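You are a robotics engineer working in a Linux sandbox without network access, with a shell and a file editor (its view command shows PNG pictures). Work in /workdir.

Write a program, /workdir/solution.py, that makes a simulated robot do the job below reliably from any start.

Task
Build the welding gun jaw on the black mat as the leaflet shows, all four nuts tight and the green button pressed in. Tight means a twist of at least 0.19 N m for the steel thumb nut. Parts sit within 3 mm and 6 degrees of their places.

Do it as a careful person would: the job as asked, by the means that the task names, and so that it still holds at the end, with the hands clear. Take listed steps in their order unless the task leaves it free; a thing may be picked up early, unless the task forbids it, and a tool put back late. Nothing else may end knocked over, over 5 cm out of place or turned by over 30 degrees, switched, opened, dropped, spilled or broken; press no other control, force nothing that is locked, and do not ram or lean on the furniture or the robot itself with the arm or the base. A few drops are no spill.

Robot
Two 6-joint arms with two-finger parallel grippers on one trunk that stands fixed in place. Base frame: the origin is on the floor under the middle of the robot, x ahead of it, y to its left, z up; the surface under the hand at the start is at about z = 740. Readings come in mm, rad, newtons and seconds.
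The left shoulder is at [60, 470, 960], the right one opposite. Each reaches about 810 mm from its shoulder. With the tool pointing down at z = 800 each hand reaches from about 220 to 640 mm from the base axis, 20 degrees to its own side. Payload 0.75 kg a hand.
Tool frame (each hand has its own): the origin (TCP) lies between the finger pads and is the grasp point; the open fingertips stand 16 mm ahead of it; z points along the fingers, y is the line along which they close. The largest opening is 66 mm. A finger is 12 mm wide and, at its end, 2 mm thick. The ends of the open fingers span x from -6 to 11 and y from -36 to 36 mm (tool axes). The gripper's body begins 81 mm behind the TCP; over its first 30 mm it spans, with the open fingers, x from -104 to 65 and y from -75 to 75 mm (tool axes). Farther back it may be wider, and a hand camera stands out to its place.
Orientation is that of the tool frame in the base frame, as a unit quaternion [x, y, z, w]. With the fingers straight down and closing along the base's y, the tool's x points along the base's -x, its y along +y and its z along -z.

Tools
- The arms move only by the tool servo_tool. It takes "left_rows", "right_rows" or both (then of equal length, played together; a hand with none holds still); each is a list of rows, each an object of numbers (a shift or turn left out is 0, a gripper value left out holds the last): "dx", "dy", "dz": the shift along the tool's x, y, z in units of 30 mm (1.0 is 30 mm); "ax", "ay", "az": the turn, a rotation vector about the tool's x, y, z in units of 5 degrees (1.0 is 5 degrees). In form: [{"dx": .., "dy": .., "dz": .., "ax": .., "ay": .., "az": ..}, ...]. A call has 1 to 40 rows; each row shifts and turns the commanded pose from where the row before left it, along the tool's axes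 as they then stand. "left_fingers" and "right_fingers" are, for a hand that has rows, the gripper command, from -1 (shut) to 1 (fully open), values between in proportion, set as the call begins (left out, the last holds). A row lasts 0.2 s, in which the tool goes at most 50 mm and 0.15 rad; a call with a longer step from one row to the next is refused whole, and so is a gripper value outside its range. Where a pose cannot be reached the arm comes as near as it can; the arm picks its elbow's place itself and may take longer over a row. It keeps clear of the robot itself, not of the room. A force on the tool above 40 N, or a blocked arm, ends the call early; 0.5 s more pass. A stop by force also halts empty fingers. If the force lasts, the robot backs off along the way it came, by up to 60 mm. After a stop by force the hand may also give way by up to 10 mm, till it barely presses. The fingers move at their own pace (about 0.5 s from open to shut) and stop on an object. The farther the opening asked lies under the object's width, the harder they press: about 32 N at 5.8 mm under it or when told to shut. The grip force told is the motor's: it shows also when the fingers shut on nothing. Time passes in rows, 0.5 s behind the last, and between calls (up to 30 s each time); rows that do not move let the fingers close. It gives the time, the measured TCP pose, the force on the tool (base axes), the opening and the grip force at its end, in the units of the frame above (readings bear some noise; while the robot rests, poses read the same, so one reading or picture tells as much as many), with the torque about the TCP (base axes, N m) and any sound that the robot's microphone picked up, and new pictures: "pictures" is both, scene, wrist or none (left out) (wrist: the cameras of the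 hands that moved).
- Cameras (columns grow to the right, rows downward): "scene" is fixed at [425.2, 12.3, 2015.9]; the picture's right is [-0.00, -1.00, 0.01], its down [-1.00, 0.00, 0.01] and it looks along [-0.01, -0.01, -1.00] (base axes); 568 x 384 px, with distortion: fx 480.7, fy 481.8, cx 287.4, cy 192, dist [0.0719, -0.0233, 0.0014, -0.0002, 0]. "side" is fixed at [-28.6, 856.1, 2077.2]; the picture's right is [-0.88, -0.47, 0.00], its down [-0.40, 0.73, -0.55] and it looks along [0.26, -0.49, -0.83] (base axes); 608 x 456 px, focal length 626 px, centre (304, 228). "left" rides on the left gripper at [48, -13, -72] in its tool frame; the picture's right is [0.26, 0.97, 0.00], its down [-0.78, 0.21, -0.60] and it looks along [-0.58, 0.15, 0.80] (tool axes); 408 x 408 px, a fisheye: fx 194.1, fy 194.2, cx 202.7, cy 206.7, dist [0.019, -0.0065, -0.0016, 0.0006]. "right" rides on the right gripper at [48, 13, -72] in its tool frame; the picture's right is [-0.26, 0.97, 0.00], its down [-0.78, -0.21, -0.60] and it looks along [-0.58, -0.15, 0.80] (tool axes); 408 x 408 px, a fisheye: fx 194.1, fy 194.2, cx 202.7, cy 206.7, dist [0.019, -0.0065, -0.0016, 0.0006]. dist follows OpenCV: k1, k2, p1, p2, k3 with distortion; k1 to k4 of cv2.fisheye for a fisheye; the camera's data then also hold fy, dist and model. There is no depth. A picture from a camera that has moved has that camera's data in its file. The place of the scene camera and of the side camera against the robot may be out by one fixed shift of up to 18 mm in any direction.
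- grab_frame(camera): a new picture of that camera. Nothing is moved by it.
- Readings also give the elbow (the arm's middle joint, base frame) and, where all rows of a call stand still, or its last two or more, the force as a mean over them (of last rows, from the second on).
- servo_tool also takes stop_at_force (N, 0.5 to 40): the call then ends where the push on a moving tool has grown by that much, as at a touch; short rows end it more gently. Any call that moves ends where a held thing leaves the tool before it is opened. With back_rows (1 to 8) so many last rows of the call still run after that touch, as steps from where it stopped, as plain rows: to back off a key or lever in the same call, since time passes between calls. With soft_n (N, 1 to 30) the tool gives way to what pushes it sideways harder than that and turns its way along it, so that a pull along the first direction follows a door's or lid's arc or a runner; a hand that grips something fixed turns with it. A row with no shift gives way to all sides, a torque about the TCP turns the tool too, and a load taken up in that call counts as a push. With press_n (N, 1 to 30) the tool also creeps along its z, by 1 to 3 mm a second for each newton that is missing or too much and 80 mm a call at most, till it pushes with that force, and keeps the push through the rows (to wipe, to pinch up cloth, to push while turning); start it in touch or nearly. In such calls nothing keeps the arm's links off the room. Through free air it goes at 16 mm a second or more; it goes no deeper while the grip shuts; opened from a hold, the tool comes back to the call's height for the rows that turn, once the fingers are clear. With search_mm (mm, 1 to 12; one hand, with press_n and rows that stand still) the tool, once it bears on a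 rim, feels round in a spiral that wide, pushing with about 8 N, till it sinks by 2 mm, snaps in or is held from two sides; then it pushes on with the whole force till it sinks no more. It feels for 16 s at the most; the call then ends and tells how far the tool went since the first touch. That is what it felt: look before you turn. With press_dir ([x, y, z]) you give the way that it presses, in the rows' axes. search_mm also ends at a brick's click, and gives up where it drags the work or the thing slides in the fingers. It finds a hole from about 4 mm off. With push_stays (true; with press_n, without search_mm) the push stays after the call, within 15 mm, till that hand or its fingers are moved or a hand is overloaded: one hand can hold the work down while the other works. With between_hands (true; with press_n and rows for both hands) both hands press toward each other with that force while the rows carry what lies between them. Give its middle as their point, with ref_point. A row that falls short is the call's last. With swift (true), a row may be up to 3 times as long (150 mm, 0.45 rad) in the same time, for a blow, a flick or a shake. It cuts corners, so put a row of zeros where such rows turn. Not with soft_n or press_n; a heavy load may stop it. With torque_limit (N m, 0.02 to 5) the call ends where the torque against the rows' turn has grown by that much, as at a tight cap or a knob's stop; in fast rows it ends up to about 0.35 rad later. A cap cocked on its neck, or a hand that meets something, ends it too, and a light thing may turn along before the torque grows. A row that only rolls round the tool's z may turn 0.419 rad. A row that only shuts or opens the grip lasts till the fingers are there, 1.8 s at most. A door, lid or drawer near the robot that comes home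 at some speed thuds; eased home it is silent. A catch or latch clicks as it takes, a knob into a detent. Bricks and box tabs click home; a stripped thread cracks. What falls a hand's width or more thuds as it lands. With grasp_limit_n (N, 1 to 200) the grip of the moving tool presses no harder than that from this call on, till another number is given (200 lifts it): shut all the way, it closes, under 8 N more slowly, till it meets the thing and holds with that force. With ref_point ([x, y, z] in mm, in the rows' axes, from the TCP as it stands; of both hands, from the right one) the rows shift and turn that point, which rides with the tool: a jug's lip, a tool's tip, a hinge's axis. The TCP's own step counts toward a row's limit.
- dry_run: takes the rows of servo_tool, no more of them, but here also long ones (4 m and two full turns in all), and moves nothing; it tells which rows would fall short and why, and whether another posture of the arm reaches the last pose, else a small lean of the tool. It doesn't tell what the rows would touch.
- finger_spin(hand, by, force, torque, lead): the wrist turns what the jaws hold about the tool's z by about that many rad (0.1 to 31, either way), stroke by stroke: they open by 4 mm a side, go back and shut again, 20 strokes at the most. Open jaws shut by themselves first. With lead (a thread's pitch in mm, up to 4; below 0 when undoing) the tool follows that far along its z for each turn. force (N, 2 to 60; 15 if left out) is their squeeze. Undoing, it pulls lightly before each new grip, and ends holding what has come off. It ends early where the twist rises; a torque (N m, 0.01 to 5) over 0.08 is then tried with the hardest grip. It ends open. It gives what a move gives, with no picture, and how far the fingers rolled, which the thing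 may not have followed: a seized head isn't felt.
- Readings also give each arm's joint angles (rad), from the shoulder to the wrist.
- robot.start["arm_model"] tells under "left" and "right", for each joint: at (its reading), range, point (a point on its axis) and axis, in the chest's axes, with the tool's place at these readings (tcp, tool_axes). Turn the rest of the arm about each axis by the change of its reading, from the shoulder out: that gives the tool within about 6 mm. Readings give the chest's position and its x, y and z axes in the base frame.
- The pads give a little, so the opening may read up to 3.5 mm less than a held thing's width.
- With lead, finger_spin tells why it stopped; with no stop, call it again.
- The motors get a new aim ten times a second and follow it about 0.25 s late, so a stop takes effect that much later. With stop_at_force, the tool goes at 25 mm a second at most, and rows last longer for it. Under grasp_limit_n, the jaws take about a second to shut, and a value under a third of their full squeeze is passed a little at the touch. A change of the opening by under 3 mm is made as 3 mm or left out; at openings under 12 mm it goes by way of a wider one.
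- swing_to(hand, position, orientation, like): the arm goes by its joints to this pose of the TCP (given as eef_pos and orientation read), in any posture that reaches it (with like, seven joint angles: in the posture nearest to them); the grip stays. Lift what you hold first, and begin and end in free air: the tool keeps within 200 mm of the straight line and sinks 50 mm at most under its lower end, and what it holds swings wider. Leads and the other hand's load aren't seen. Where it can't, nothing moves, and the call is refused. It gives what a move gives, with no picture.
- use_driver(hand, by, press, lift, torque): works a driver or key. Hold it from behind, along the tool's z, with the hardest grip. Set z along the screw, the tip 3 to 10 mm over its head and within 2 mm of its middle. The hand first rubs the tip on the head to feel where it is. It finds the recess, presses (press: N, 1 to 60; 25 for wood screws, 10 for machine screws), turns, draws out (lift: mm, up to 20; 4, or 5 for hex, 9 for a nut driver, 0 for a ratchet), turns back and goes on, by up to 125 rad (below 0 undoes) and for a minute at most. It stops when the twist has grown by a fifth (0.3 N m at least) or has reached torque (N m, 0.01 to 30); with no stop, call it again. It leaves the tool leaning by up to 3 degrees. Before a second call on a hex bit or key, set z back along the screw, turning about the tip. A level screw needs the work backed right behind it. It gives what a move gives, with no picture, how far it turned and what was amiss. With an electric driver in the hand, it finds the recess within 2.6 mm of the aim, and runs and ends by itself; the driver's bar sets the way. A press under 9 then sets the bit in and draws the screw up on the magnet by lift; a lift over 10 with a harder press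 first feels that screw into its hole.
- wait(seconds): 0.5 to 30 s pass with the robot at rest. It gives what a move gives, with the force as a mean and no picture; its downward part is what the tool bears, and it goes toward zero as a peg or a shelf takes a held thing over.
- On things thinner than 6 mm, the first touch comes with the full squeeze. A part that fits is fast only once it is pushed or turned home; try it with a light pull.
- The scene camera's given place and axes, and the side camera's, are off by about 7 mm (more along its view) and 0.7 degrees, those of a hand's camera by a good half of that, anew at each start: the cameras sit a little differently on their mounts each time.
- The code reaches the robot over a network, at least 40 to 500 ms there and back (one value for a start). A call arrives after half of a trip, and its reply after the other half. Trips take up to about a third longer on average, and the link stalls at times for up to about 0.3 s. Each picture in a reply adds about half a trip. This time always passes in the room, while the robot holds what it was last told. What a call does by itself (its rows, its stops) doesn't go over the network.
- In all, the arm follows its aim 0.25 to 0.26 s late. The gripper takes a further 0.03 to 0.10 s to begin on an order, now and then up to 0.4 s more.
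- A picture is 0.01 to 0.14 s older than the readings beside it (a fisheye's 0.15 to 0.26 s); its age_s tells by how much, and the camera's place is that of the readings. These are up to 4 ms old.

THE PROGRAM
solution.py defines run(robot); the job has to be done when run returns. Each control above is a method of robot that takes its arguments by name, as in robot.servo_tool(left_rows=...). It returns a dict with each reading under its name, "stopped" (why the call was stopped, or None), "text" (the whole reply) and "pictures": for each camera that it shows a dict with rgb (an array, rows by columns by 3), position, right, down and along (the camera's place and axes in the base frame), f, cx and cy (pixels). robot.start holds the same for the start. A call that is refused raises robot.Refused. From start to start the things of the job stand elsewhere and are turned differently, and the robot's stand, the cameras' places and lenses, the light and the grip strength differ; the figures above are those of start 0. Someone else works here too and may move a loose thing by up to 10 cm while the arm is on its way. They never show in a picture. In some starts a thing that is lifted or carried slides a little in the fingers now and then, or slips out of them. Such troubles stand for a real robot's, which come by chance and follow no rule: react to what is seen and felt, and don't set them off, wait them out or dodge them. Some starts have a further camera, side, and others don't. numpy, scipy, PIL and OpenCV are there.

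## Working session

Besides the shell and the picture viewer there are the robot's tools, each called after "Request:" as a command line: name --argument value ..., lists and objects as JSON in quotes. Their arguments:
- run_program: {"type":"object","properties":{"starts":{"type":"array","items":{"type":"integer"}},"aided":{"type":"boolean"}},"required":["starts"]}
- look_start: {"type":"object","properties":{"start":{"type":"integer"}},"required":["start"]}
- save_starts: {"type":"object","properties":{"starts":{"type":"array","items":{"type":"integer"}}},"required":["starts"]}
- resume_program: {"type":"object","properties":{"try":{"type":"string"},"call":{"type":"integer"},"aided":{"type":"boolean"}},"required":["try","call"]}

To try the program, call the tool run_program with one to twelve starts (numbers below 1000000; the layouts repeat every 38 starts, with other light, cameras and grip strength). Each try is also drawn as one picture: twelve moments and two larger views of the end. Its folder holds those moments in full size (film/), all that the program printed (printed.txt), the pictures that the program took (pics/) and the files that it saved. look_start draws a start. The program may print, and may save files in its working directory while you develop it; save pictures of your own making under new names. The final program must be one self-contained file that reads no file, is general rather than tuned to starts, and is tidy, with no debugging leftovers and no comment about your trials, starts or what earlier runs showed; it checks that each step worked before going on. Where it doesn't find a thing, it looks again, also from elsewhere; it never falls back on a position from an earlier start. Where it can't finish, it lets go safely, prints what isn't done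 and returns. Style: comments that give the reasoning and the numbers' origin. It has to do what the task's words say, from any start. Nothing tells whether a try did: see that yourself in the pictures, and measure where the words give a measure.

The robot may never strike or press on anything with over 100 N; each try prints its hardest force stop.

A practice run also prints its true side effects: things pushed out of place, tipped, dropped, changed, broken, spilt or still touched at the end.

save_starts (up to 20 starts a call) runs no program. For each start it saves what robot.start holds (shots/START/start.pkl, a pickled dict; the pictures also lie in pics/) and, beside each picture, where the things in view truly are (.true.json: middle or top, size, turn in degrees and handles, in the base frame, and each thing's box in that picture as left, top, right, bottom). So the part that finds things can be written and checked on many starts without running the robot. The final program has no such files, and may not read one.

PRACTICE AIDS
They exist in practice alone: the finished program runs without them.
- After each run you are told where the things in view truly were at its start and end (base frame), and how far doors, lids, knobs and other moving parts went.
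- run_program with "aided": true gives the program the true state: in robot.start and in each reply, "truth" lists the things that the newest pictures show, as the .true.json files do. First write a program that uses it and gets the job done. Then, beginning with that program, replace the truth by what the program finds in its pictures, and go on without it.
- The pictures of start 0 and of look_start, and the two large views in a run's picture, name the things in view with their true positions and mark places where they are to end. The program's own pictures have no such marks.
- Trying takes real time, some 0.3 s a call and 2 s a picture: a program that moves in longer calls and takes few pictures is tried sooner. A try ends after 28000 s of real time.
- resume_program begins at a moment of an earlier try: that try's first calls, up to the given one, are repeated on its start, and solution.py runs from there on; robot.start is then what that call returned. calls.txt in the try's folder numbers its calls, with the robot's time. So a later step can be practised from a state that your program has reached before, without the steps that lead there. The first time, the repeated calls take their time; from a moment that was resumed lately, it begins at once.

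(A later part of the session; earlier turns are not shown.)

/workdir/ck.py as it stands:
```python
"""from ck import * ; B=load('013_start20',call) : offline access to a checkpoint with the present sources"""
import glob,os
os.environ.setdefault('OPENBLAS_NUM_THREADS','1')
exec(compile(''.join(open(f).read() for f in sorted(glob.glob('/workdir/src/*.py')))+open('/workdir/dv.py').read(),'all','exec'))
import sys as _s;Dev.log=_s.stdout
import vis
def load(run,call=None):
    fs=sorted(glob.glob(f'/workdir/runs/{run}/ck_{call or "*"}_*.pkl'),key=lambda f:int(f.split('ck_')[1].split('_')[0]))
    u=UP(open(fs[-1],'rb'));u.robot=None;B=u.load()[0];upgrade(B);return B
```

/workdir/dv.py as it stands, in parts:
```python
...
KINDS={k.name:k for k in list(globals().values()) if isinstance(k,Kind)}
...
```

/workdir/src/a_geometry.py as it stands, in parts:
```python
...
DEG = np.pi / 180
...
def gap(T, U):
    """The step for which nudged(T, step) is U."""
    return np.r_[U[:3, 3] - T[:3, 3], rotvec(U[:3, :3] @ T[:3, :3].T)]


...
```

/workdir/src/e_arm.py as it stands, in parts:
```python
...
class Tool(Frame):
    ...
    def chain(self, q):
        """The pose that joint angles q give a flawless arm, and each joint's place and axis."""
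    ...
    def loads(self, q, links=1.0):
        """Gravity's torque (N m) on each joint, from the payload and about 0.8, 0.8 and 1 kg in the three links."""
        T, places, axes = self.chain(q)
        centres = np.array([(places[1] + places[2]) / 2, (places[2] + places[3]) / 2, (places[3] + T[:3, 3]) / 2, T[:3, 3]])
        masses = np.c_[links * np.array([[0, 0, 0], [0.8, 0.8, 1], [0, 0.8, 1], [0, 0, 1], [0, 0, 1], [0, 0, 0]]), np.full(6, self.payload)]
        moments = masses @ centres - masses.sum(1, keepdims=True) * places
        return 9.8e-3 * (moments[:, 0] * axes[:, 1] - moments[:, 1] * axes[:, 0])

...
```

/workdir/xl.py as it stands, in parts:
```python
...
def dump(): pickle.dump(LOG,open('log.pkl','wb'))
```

```bash
cd /workdir && cat > t50.py <<'E'
from ck import *
B=load('042_start14')
rows=[]
for f in sorted(glob.glob('runs/042_*/moves.pkl')):
    for m in pickle.load(open(f,'rb')):
        a=B.arms[m['side']=='right'];t=a.tool
        t.payload=KINDS[m['held']].mass if m['held'] else 0
        L=t.loads(m['q']);L0=t.loads(m['q'],0)
        rows.append((f.split('/')[1][9:],m['call'],m['held'],m['lean'].copy(),(m['q']-m['cmd'])/DEG,(m['q']-m['path'][-1])/DEG,L,L0,m['q']/DEG,m['free'],gap(t.chain(m['cmd'])[0],t.chain(m['q'])[0])[:3]))
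pickle.dump(rows,open('rows.pkl','wb'))
for r in rows:
    if r[2] in('handle plate',) and r[3][1]<0: print(r[0],r[1],r[2][:6],'lean',r[3][1:3],'lag',r[4][1:5],'miss',r[5][1:3],'L',r[6][1:3],'q',r[8][1:3].round(),'xyz',r[10].round())
print()
E=np.array([(r[6][1],r[4][1],r[8][1]) for r in rows if not r[2] and r[3][1]==-1 and r[9]])
for lo in np.arange(2,12,1.):
    k=(E[:,0]>=lo)&(E[:,0]<lo+1)
    if k.any(): print(lo,k.sum(),np.percentile(E[k,1],[5,50,95,100]).round(2),'q2',E[k,2].mean().round())
E
python3 t50.py; sed -n 278,290p runs/042_start14/calls.txt
```

```text
0 379 handle lean [-1. -1.] lag [4.17 0.78 0.26 0.14] miss [ 0.44 -0.41] L [11.5   5.15] q [43. 74.] xyz [-14.  -3. -46.]
0 384 handle lean [-1.  1.] lag [ 3.55  0.18 -0.32  0.43] miss [-0.76  0.14] L [12.77  5.61] q [56. 44.] xyz [ -5.  -7. -40.]
0 386 handle lean [-1.  1.] lag [ 3.72 -0.12 -0.25  1.11] miss [-0.48 -0.51] L [12.72  5.6 ] q [55. 46.] xyz [ -6.  -8. -41.]
0 387 handle lean [-1.  1.] lag [ 5.4   0.28 -0.11 -0.08] miss [ 1.2 -0.1] L [12.74  5.54] q [56. 46.] xyz [ -9.  -7. -60.]
0 388 handle lean [-1.  1.] lag [ 5.5   0.38 -0.25 -0.8 ] miss [ 1.3  -0.01] L [12.72  5.54] q [56. 47.] xyz [ -8.  -6. -61.]
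0 389 handle lean [-1.  1.] lag [ 4.78  0.29 -0.36  0.05] miss [ 0.59 -0.09] L [12.7   5.54] q [56. 48.] xyz [ -9.  -6. -54.]
12 307 handle lean [-1. -1.] lag [ 6.99  1.33 -0.11 -0.36] miss [2.87 0.29] L [12.65  5.35] q [58. 51.] xyz [-18. -13. -83.]
12 311 handle lean [-1. -1.] lag [ 7.49  0.5  -0.11  0.24] miss [ 3.42 -0.5 ] L [12.57  5.28] q [58. 45.] xyz [-15. -10. -82.]
12 315 handle lean [-1. -1.] lag [ 6.17  1.98  0.09 -1.03] miss [2.14 1.01] L [12.44  5.15] q [58. 41.] xyz [-13.  -8. -73.]
12 319 handle lean [-1. -1.] lag [ 6.98  0.86  0.09 -0.15] miss [ 3.01 -0.09] L [12.26  5.  ] q [57. 43.] xyz [-13.  -8. -73.]
12 323 handle lean [-1. -1.] lag [ 4.12  0.69  0.05 -0.01] miss [ 0.22 -0.24] L [12.03  4.96] q [54. 46.] xyz [ -9.  -5. -43.]
12 324 handle lean [-1.  1.] lag [ 3.82 -0.04  0.2   0.37] miss [ 0.07 -0.55] L [11.47  4.97] q [45. 66.] xyz [ -8.  -5. -36.]
12 340 handle lean [-1. -1.] lag [ 3.78  1.08 -0.22 -0.37] miss [0.09 0.01] L [11.47  4.87] q [47. 67.] xyz [-12.  -5. -41.]
12 353 handle lean [-1. -1.] lag [ 4.4   0.45 -0.05  0.09] miss [ 0.38 -0.63] L [11.93  5.09] q [50. 60.] xyz [ -8.  10. -46.]
12 357 handle lean [-1. -1.] lag [ 3.89  1.35  0.03 -0.21] miss [-0.13  0.27] L [11.88  5.23] q [47. 52.] xyz [ -6.   7. -45.]
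12 358 handle lean [-1.  1.] lag [ 3.69  0.07 -0.25  0.14] miss [-0.   -0.42] L [10.68  4.96] q [36. 79.] xyz [ -6.   5. -34.]
12 369 handle lean [-1. -1.] lag [ 3.74  0.89 -0.07 -0.  ] miss [ 0.07 -0.25] L [11.07  4.71] q [43. 72.] xyz [ -7.  12. -38.]
12 374 handle lean [-1.  1.] lag [4.26 0.31 0.16 0.15] miss [ 0.34 -0.3 ] L [11.79  5.02] q [49. 57.] xyz [ -9.   4. -43.]
16 351 handle lean [-1. -1.] lag [ 3.77  0.89 -0.19 -0.17] miss [0.05 0.11] L [11.3   4.93] q [44. 73.] xyz [-13.  -5. -41.]
16 363 handle lean [-1. -1.] lag [ 4.11  0.57  0.04 -0.05] miss [ 0.51 -0.31] L [11.51  4.84] q [48. 65.] xyz [ -4.  12. -42.]
16 369 handle lean [-1. -1.] lag [3.57 0.59 0.03 0.21] miss [ 0.17 -0.28] L [10.81  4.76] q [40. 74.] xyz [ -9.   7. -35.]
20 254 handle lean [-1. -1.] lag [ 3.35  0.91  0.01 -0.46] miss [ 0.09 -0.21] L [10.3   4.17] q [41. 80.] xyz [-12.  -2. -31.]
20 259 handle lean [-1. -1.] lag [ 4.52  1.1  -0.31  0.03] miss [ 0.24 -0.36] L [12.97  5.6 ] q [60. 37.] xyz [ -6. -11. -57.]
23 294 handle lean [-1. -1.] lag [ 3.61  0.83 -0.16 -0.06] miss [ 0.08 -0.28] L [10.42  4.65] q [37. 89.] xyz [-13.  -2. -37.]
23 299 handle lean [-1.    0.83] lag [ 4.67  1.39 -0.12 -0.69] miss [ 0.68 -0.09] L [13.05  5.59] q [62. 36.] xyz [ -8.  -9. -60.]
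23 300 handle lean [-1.  1.] lag [ 4.03  1.26 -0.19 -0.33] miss [ 0.04 -0.2 ] L [13.05  5.6 ] q [62. 37.] xyz [ -7. -10. -52.]
30 352 handle lean [-1. -1.] lag [ 3.59  1.37  0.12 -0.82] miss [-0.06  0.23] L [11.12  4.56] q [46. 68.] xyz [-13.   2. -38.]
30 361 handle lean [-1.  1.] lag [ 4.12 -0.11  0.05  0.39] miss [-0.12 -0.14] L [12.27  5.21] q [54. 52.] xyz [ -9.  -5. -42.]
31 562 handle lean [-1. -1.] lag [ 3.79  1.    0.02 -0.32] miss [-0.03 -0.04] L [11.56  5.04] q [46. 69.] xyz [-13.  -2. -42.]
31 567 handle lean [-1.  1.] lag [ 3.27 -0.07 -0.25  0.06] miss [-0.79 -0.08] L [11.96  5.26] q [48. 57.] xyz [ -4.  -4. -32.]
31 569 handle lean [-1.  1.] lag [ 3.63  0.5  -0.26  0.22] miss [-0.3   0.15] L [11.86  5.21] q [47. 60.] xyz [ -8.  -6. -39.]

2.0 26 [0.67 1.11 1.5  1.59] q2 -12.0
3.0 37 [1.08 1.4  1.78 2.05] q2 -4.0
4.0 210 [1.35 1.67 2.05 2.51] q2 -4.0
5.0 55 [1.54 1.91 2.1  2.44] q2 10.0
6.0 60 [1.83 2.14 2.52 2.72] q2 18.0
7.0 134 [2.08 2.35 2.69 3.24] q2 24.0
8.0 161 [2.24 2.58 2.95 3.39] q2 35.0
9.0 202 [2.24 2.79 3.36 4.34] q2 47.0
10.0 80 [2.45 3.01 3.69 4.21] q2 56.0
278 871.8 s servo_tool
279 873.9 s servo_tool
280 875.5 s servo_tool
281 876.9 s servo_tool
282 878.9 s servo_tool
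283 880.0 s servo_tool
284 880.9 s swing_to
285 882.9 s servo_tool
286 884.0 s servo_tool
287 884.9 s swing_to
288 886.9 s servo_tool
289 888.0 s servo_tool
290 888.8 s swing_to
```

```bash
cd /workdir && sed -n '/SEAT 3/,$p' runs/042_start2/log.txt | cut -c1-180 | grep -v REPLY | head -40; python3 - <<'E'
import pickle,numpy as np
np.set_printoptions(precision=2,suppress=True,linewidth=170)
R=pickle.load(open('rows.pkl','rb'))
for n in ('straight arm','hooked arm'):
    x=np.array([(r[6][1],r[4][1],r[5][1]) for r in R if r[2]==n and r[3][1]==-1]);print(n,x[np.argsort(x[:,0])][-14:].T)
E
```

```text
[87 283s] SEAT 3 white washer wall 626 cpu 72
[88 288s]    o47 l 0.82 s1.7 n4 F[ 0.79 -0.82  2.04] w65.9 z829 cpu0.0
[89 291s]    o48 l 0.87 s1.5 n3 F[ 4.3  -1.73 -1.65] w65.9 z827 cpu0.0
[89 291s]   confirm white washer True [529. 265. 772.] [('washer', 181, 0.57, 28), ('washer', 178, 0.88, 0), ('washer', 87, 0.37, 50)] cpu1.1
[89 291s]   plan left g0 cost 1.81 tilt 5 q6 1 open 64 rise 0.0  -> GOAL [456. -52. 751.] tilt 22 q6 148 open 64 rise 3.4  cpu0.1
[90 295s]    o49 l 0.88 s1.4 n4 F[-5.3   2.71  0.94] w65.9 z820 cpu0.0
[91 298s]    o50 l 0.75 s1.0 n3 F[-1.96  0.72  4.7 ] w65.9 z782 cpu0.0
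[93 301s]   hold w45.9 mid [ 4.33  0.01 14.67]
[94 303s]    track white washer 0.00
[94 303s]    o51 l 0.90 s1.3 n4 F[-0.02 -0.07 -3.44] w45.9 z815 cpu0.1
[94 303s]   plan left g4 cost 1.69  -> GOAL [456. -52. 751.] tilt 22 q6 148 open 63 rise 2.8  cpu0.0
[96 315s]    track white washer 0.00
[96 315s]    o52 l 0.95 s2.6 n9 F[-0.62  1.12  1.29] w45.9 z834 cpu0.1
[97 316s]    track white washer 0.00
[97 316s]    o53 l 0.95 s1.5 n8 F[ 2.36 -4.1   0.78] w45.9 z827 cpu0.1
[97 316s]      gate 38.0 h 68.7 miss [-0.1   1.66  0.1  -0.13  0.09]
[98 318s]    track white washer 0.00
[98 318s]    o54 l 0.92 s2.0 n6 F[ 1.67 -2.17  2.06] w45.9 z798 cpu0.1
[98 318s]      gate 38.0 h 39.7 miss [ 0.25 -0.69  0.18 -0.04 -0.1 ]
[99 321s]    track white washer 0.54
[99 321s]    o55 l 0.93 s1.7 n5 F[-6.77  8.44  2.3 ] w45.9 z791 cpu0.1
[99 321s]      gate 38.0 h 34.5 miss [ 1.47 -2.65  7.72 -4.53 -0.09]
[100 322s]   TROUBLE the left hand was stopped: stopped in row 5 (left hand): the held thing left the tool; the commanded pose is now the measured one
[104 328s]    o56 l 0.80 s4.4 n9 F[ 0.34 -0.64 -2.41] w32.6 z833 cpu0.1
[105 333s]    o57 l 0.97 s1.8 n3 F[ 4.79 -5.66 -1.23] w65.9 z873 cpu0.0
[106 336s]    o58 l 0.91 s0.6 n3 F[ 4.8  -6.11 -0.59] w65.9 z875 cpu0.1
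[106 336s]   WORK at [407.6  65.8] -90.4 cpu0.3
[106 336s]   SEARCH white washer [459.6  -59.04 755.  ]
[109 349s]    o59 r 0.88 s1.0 n7 F[-4.31 -2.99  0.51] w65.9 z878 cpu0.1
[110 352s]    o60 r 0.88 s1.5 n10 F[ 2.97  4.05 -1.26] w65.9 z882 cpu0.1
[111 355s]    o61 r 0.88 s0.9 n7 F[-5.16 -5.22 -0.16] w65.9 z878 cpu0.1
[112 358s]    o62 r 0.86 s1.2 n7 F[-3.12 -4.59  0.7 ] w65.9 z880 cpu0.1
[113 362s]    o63 r 0.85 s0.9 n6 F[ 1.28  1.47 -1.82] w65.9 z878 cpu0.0
[114 365s]    o64 r 0.92 s0.9 n6 F[ 0.41 -0.08  1.05] w65.9 z818 cpu0.0
[115 369s]    o65 r 0.90 s1.1 n9 F[ 1.79  1.58 -2.22] w65.9 z842 cpu0.1
[115 369s]   confirm white washer False [460. -51. 758.] [] cpu0.2
[116 372s]    o66 r 0.87 s0.8 n7 F[-5.03 -5.49  0.81] w65.9 z834 cpu0.1
[117 375s]    o67 r 0.87 s0.9 n5 F[1.14 1.34 1.72] w65.9 z829 cpu0.0
[117 375s]   confirm white washer False [482. -34. 761.] [('washer', 46, 0.32, 1)] cpu0.4
[118 380s]    o68 r 0.91 s1.0 n4 F[ 4.85  1.84 -2.22] w65.9 z803 cpu0.0
straight arm [[ 9.92 10.47 10.62 10.63 11.22 11.3  11.33 11.46 11.47 11.49 11.9  12.02 12.14 12.35]
 [ 3.08  3.37  3.53  3.83  3.81  3.49  3.2   3.36  3.72  3.75  3.94  3.9   3.63  4.05]
 [-0.38  0.15 -0.03  0.49  0.02 -0.3  -0.54 -0.43 -0.06 -0.04  0.24  0.16 -0.37  0.06]]
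hooked arm [[ 5.26  5.99  6.55  6.66  7.24  8.12  8.3  10.1  10.31 10.43 10.59 11.19 12.05 12.11]
 [ 1.75  2.26  1.41  2.17  2.46  2.53  2.79  3.24  3.41  3.43  2.93  3.66  3.36  4.04]
 [ 0.06 -0.01 -0.62 -0.18  0.09 -0.27 -0.21 -0.13 -0.03  0.13 -0.71 -0.03 -0.15  0.27]]
```

```bash
cd /workdir && sed -n '/SEAT 8/,$p' runs/042_start16/log.txt | cut -c1-180 | grep -v "REPLY\|  o[0-9]* [lr] " | head -110
```

```text
[243 883s] SEAT 8 brown strip wall 1514 cpu 107
[247 900s]   plan NONE cpu0.0
[247 900s]   plan right g0 cost 2.47 tilt 0 q6 -42 open 46 rise 0.0  -> spot [290. -10. 740.] tilt 0 q6 -4 open 46 rise 0.0  cpu2.8
[250 912s]   hold w28.9 mid [ 2.8  -0.01 15.15]
[251 914s]   plan right g4 cost 1.04  -> GOAL [290. -10. 740.] tilt 0 q6 -4 open 46 rise 0.0  cpu0.0
[257 934s]   plan left g0 cost 1.23 tilt 0 q6 48 open 46 rise 0.0  -> GOAL [406. 171. 783.] tilt 0 q6 49 open 46 rise 0.0  cpu0.1
[262 954s]   hold w28.9 mid [ 6.08  0.   15.64]
[263 957s]   plan left g4 cost 1.02  -> GOAL [406. 171. 783.] tilt 0 q6 49 open 46 rise 0.0  cpu0.0
[265 964s]      gate 38.0 h 72.0 miss [-0.08 -0.85  0.1  -0.04  0.1 ]
[266 966s]      gate 38.0 h 66.3 miss [ 0.72 -0.26  0.07  0.26  0.16]
[267 968s]      gate 38.0 h 42.6 miss [ 0.25  1.33 -0.01 -4.65  0.3 ]
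[268 973s]      gate 38.0 h 37.4 miss [ 1.71  2.56  0.68  0.03 -0.09]
[268 973s]      wobble
[269 978s]      gate 38.0 h 35.2 miss [ 1.17  1.46  0.53 -2.11  0.13]
[270 980s]      gate 38.0 h 35.0 miss [ 1.12  1.57  0.54 -2.63  0.03]
[270 980s]      wobble
[271 984s]      gate 38.0 h 35.0 miss [ 1.    1.75  0.69 -2.76  0.28]
[272 986s]      gate 38.0 h 35.2 miss [ 0.92  1.8   0.66 -2.83  0.33]
[272 986s]      wobble
[273 991s]      gate 38.0 h 34.8 miss [ 0.55  1.66  0.76 -2.92  0.02]
[275 995s]   RESULT [-0.02  1.31  0.02] z 39.3 tilt 2.3 base [406.49 217.76] -89.9
[275 995s]     TRUE brown insulating strip [47.8 -0.7 42. ] yaw -90.0 tilt 2 foot/top [37.7 47.7]
[275 995s]     TRUE brown insulating strip [45.8 -1.6 11. ] yaw -90.0 tilt 0 foot/top [ 8.7 14.7]
[275 995s] SEAT 9 air cylinder wall 1705 cpu 113
[279 1012s]   plan NONE cpu0.0
[279 1012s]   plan right g0 cost 4.09 tilt 23 q6 -45 open 38 rise 0.0  -> spot [327.   3. 740.] tilt 23 q6 -70 open 38 rise 0.0  cpu0.3
[283 1024s]   hold w21.5 mid [-48.53  30.69  30.26]
[284 1027s]   plan right g4 cost 1.14  -> GOAL [327.   3. 740.] tilt 23 q6 -71 open 38 rise 0.0  cpu0.0
[290 1047s]   plan left g0 cost 1.11 tilt 0 q6 -18 open 41 rise 0.0  -> GOAL [507. 223. 751.] tilt 0 q6 -123 open 41 rise 0.0  cpu0.0
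[296 1070s]   hold w25.5 mid [14.19 -0.   12.17]
[297 1073s]   plan left g4 cost 1.11  -> GOAL [507. 223. 751.] tilt 1 q6 -123 open 42 rise 1.7  cpu0.0
[299 1083s]      gate 57.0 h 72.1 miss [-0.48  0.14 -0.23  0.05  0.67]
[300 1086s]      gate 57.0 h 60.7 miss [ 0.89  1.55  0.06 -0.04 -0.13]
[301 1088s]      gate 57.0 h 49.5 miss [-0.01 -0.15 -0.04  0.15  0.1 ]
[302 1091s]      gate 57.0 h 33.4 miss [ 0.15  0.23  0.06  0.24 -0.38]
[303 1093s]      gate 57.0 h 17.1 miss [ 0.43 -0.09  0.13 -0.07  0.02]
[304 1096s]      gate 57.0 h 9.5 miss [ 0.39  0.46  0.2  -0.26  0.1 ]
[306 1100s]   RESULT [-0.04  0.15  0.09] z 8.0 tilt 1.3 base [406.47 217.84] -90.2
[306 1100s]     TRUE small air cylinder [54.5 97.7 22.4] yaw -90.0 tilt 0 foot/top [ 8.7 36.7]
[306 1100s] SEAT 10 black spacer wall 1845 cpu 117
[308 1111s]   confirm black spacer True [358. 631. 749.] [('spacer', 93, 0.95, 0)] cpu0.4
[308 1111s]   plan left g0 cost 1.06 tilt 0 q6 -2 open 34 rise 0.0  -> GOAL [507. 222. 763.] tilt 0 q6 61 open 34 rise 0.0  cpu0.3
[311 1120s]   hold w16.5 mid [ 2.97 -0.02  8.51]
[312 1122s]   plan left g4 cost 1.06  -> GOAL [507. 222. 763.] tilt 1 q6 47 open 34 rise 1.2  cpu0.1
[313 1131s]    track black spacer 0.56
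[314 1134s]    track black spacer 0.58
[314 1134s]      gate 57.0 h 59.2 miss [ 1.48 -0.12 -0.97 -1.06  0.31]
[315 1136s]    track black spacer 0.60
[315 1136s]      gate 57.0 h 57.9 miss [-0.12  1.04  0.26  1.79 -0.02]
[315 1136s]      wobble
[316 1141s]    track black spacer 0.54
[316 1141s]      gate 57.0 h 51.3 miss [-0.73 -0.53  0.16  1.87  0.35]
[317 1144s]    track black spacer 0.53
[317 1144s]      gate 57.0 h 35.9 miss [-1.65 -0.07 -0.42  2.86  0.03]
[318 1146s]    track black spacer 0.00
[318 1146s]      gate 57.0 h 21.6 miss [-1.38  0.27 -0.63  2.85 -0.68]
[320 1150s]    track black spacer 0.48
[320 1150s]   RESULT [-0.25  0.04 -0.42] z 19.6 tilt 0.1 base [407.01 217.77] -90.2
[320 1150s]     TRUE black spacer [-6.6 97.9 29.4] yaw -30.0 tilt 0 foot/top [20.7 38.7]
[320 1150s] SEAT 11 link pin wall 1951 cpu 119
[322 1160s]   confirm link pin True [444. 604. 751.] [('pin', 64, 0.96, 1), ('nut', 31, 0.42, 55), ('nut', 26, 0.33, 107)] cpu0.4
[322 1160s]   plan left g0 cost 1.24 tilt 8 q6 6 open 30 rise 0.0  -> GOAL [507.  97. 757.] tilt 7 q6 6 open 30 rise 1.3  cpu0.1
[326 1170s]   hold w12.5 mid [ 3.76 -0.03 19.6 ]
[327 1172s]   plan left g4 cost 1.18  -> GOAL [507.  97. 757.] tilt 7 q6 6 open 30 rise 3.4  cpu0.0
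[329 1182s]      gate 28 h 50.9 miss [ 0.62  1.13  0.33 -0.06 -0.06]
[330 1184s]      gate 28 h 29.8 miss [ 0.21 -0.95 -0.42 -0.19 -0.07]
[331 1187s]    track air cylinder 0.66
[331 1187s]      gate 28 h 23.0 miss [ 0.13 -0.19 -0.08 -0.14 -0.07]
[332 1190s]      gate 20 h 20.0 miss [ 1.88 -1.12 -0.04 -0.78 -0.3 ]
[333 1194s]    track air cylinder 0.67
[333 1194s]      gate 20 h 18.4 miss [ 2.34 -0.62  0.4  -1.61 -0.14]
[333 1194s]      wobble
[334 1199s]    track air cylinder 0.65
[334 1199s]      gate 20 h 18.1 miss [ 2.61 -0.54  0.53 -1.67  0.12]
[335 1201s]    track air cylinder 0.68
[335 1201s]      gate 20 h 20.0 miss [ 1.44 -1.27  0.36 -1.71  0.11]
[336 1206s]    track air cylinder 0.66
[336 1206s]      gate 20 h 17.9 miss [ 1.37  0.06  0.73 -2.09  0.03]
[336 1206s]      wobble
[337 1210s]    track air cylinder 0.70
[337 1210s]      gate 20 h 18.1 miss [ 0.26 -0.21  0.86 -2.18  0.31]
[338 1212s]    track air cylinder 0.68
[338 1212s]      gate 20 h 20.1 miss [ 0.35 -0.9   0.38 -1.83 -0.18]
[339 1215s]      gate 20 h 16.9 miss [ 1.2  -0.2   0.94 -2.35 -0.29]
[341 1220s] SEAT 11 link pin wall 2130 cpu 122
[342 1221s]   RESULT [ 0.05 -0.18 -0.11] z 13.9 tilt 0.8 base [406.7  218.27] -90.1
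[342 1221s]     TRUE steel link pin [118.1  97.4  26.3] yaw 168.0 tilt 0 foot/top [14.7 38.7]
[342 1221s] SEAT 12 handle plate wall 2132 cpu 122
[346 1238s]   plan NONE cpu0.0
[346 1238s]   plan right g0 cost 2.21 tilt 7 q6 -43 open 35 rise 0.0  -> spot [242.  49. 740.] tilt 8 q6 -31 open 35 rise 0.0  cpu0.1
[350 1248s]   hold w19.8 mid [ 6.08 -3.19 11.32]
[351 1251s]   plan right g4 cost 1.06  -> GOAL [242.  49. 740.] tilt 7 q6 -30 open 37 rise 0.0  cpu0.0
[357 1273s]   plan left g0 cost 1.07 tilt 0 q6 25 open 35 rise 0.0  -> GOAL [407. 218. 781.] tilt 0 q6 52 open 35 rise 0.0  cpu0.0
[362 1293s]   hold w19.8 mid [ 1.84  3.2  13.04]
[363 1296s]   plan left g4 cost 1.03  -> GOAL [407. 218. 781.] tilt 1 q6 51 open 37 rise 0.0  cpu0.0
[365 1303s]      gate 62.0 h 78.4 miss [ 1.65  1.98  0.3  -0.47 -0.09]
[366 1305s]      gate 62.0 h 65.7 miss [ 1.68  1.48  0.28 -0.5  -0.03]
[367 1308s]      gate 62.0 h 63.1 miss [ 1.52  1.29 -0.27 -0.08 -0.09]
[367 1308s]      wobble
[368 1312s]      gate 62.0 h 56.9 miss [ 0.03 -1.06 -1.07  0.61 -0.1 ]
[369 1315s]      gate 57.0 h 58.8 miss [-0.96  0.54 -1.31  0.55 -0.44]
[370 1319s]      gate 57.0 h 52.7 miss [-0.6   0.89 -1.06  0.4  -0.02]
[371 1321s]      gate 57.0 h 42.4 miss [ 0.56 -0.81 -1.21 -0.11 -0.1 ]
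[372 1324s]      gate 57.0 h 42.1 miss [ 0.68 -0.01 -1.31 -0.37  0.02]
[372 1324s]      wobble
[373 1328s]      gate 57.0 h 42.1 miss [ 0.52 -0.   -1.29 -0.69 -0.15]
[374 1330s]      gate 57.0 h 42.2 miss [ 0.91  0.13 -1.27 -0.66  0.03]
[374 1330s]      wobble
[375 1335s]      gate 57.0 h 42.0 miss [ 0.44 -0.69 -1.38 -0.95 -0.18]
[377 1339s]   RESULT [0.04 0.04 3.34] z 42.7 tilt 2.2 base [406.53 217.09] -89.8
```

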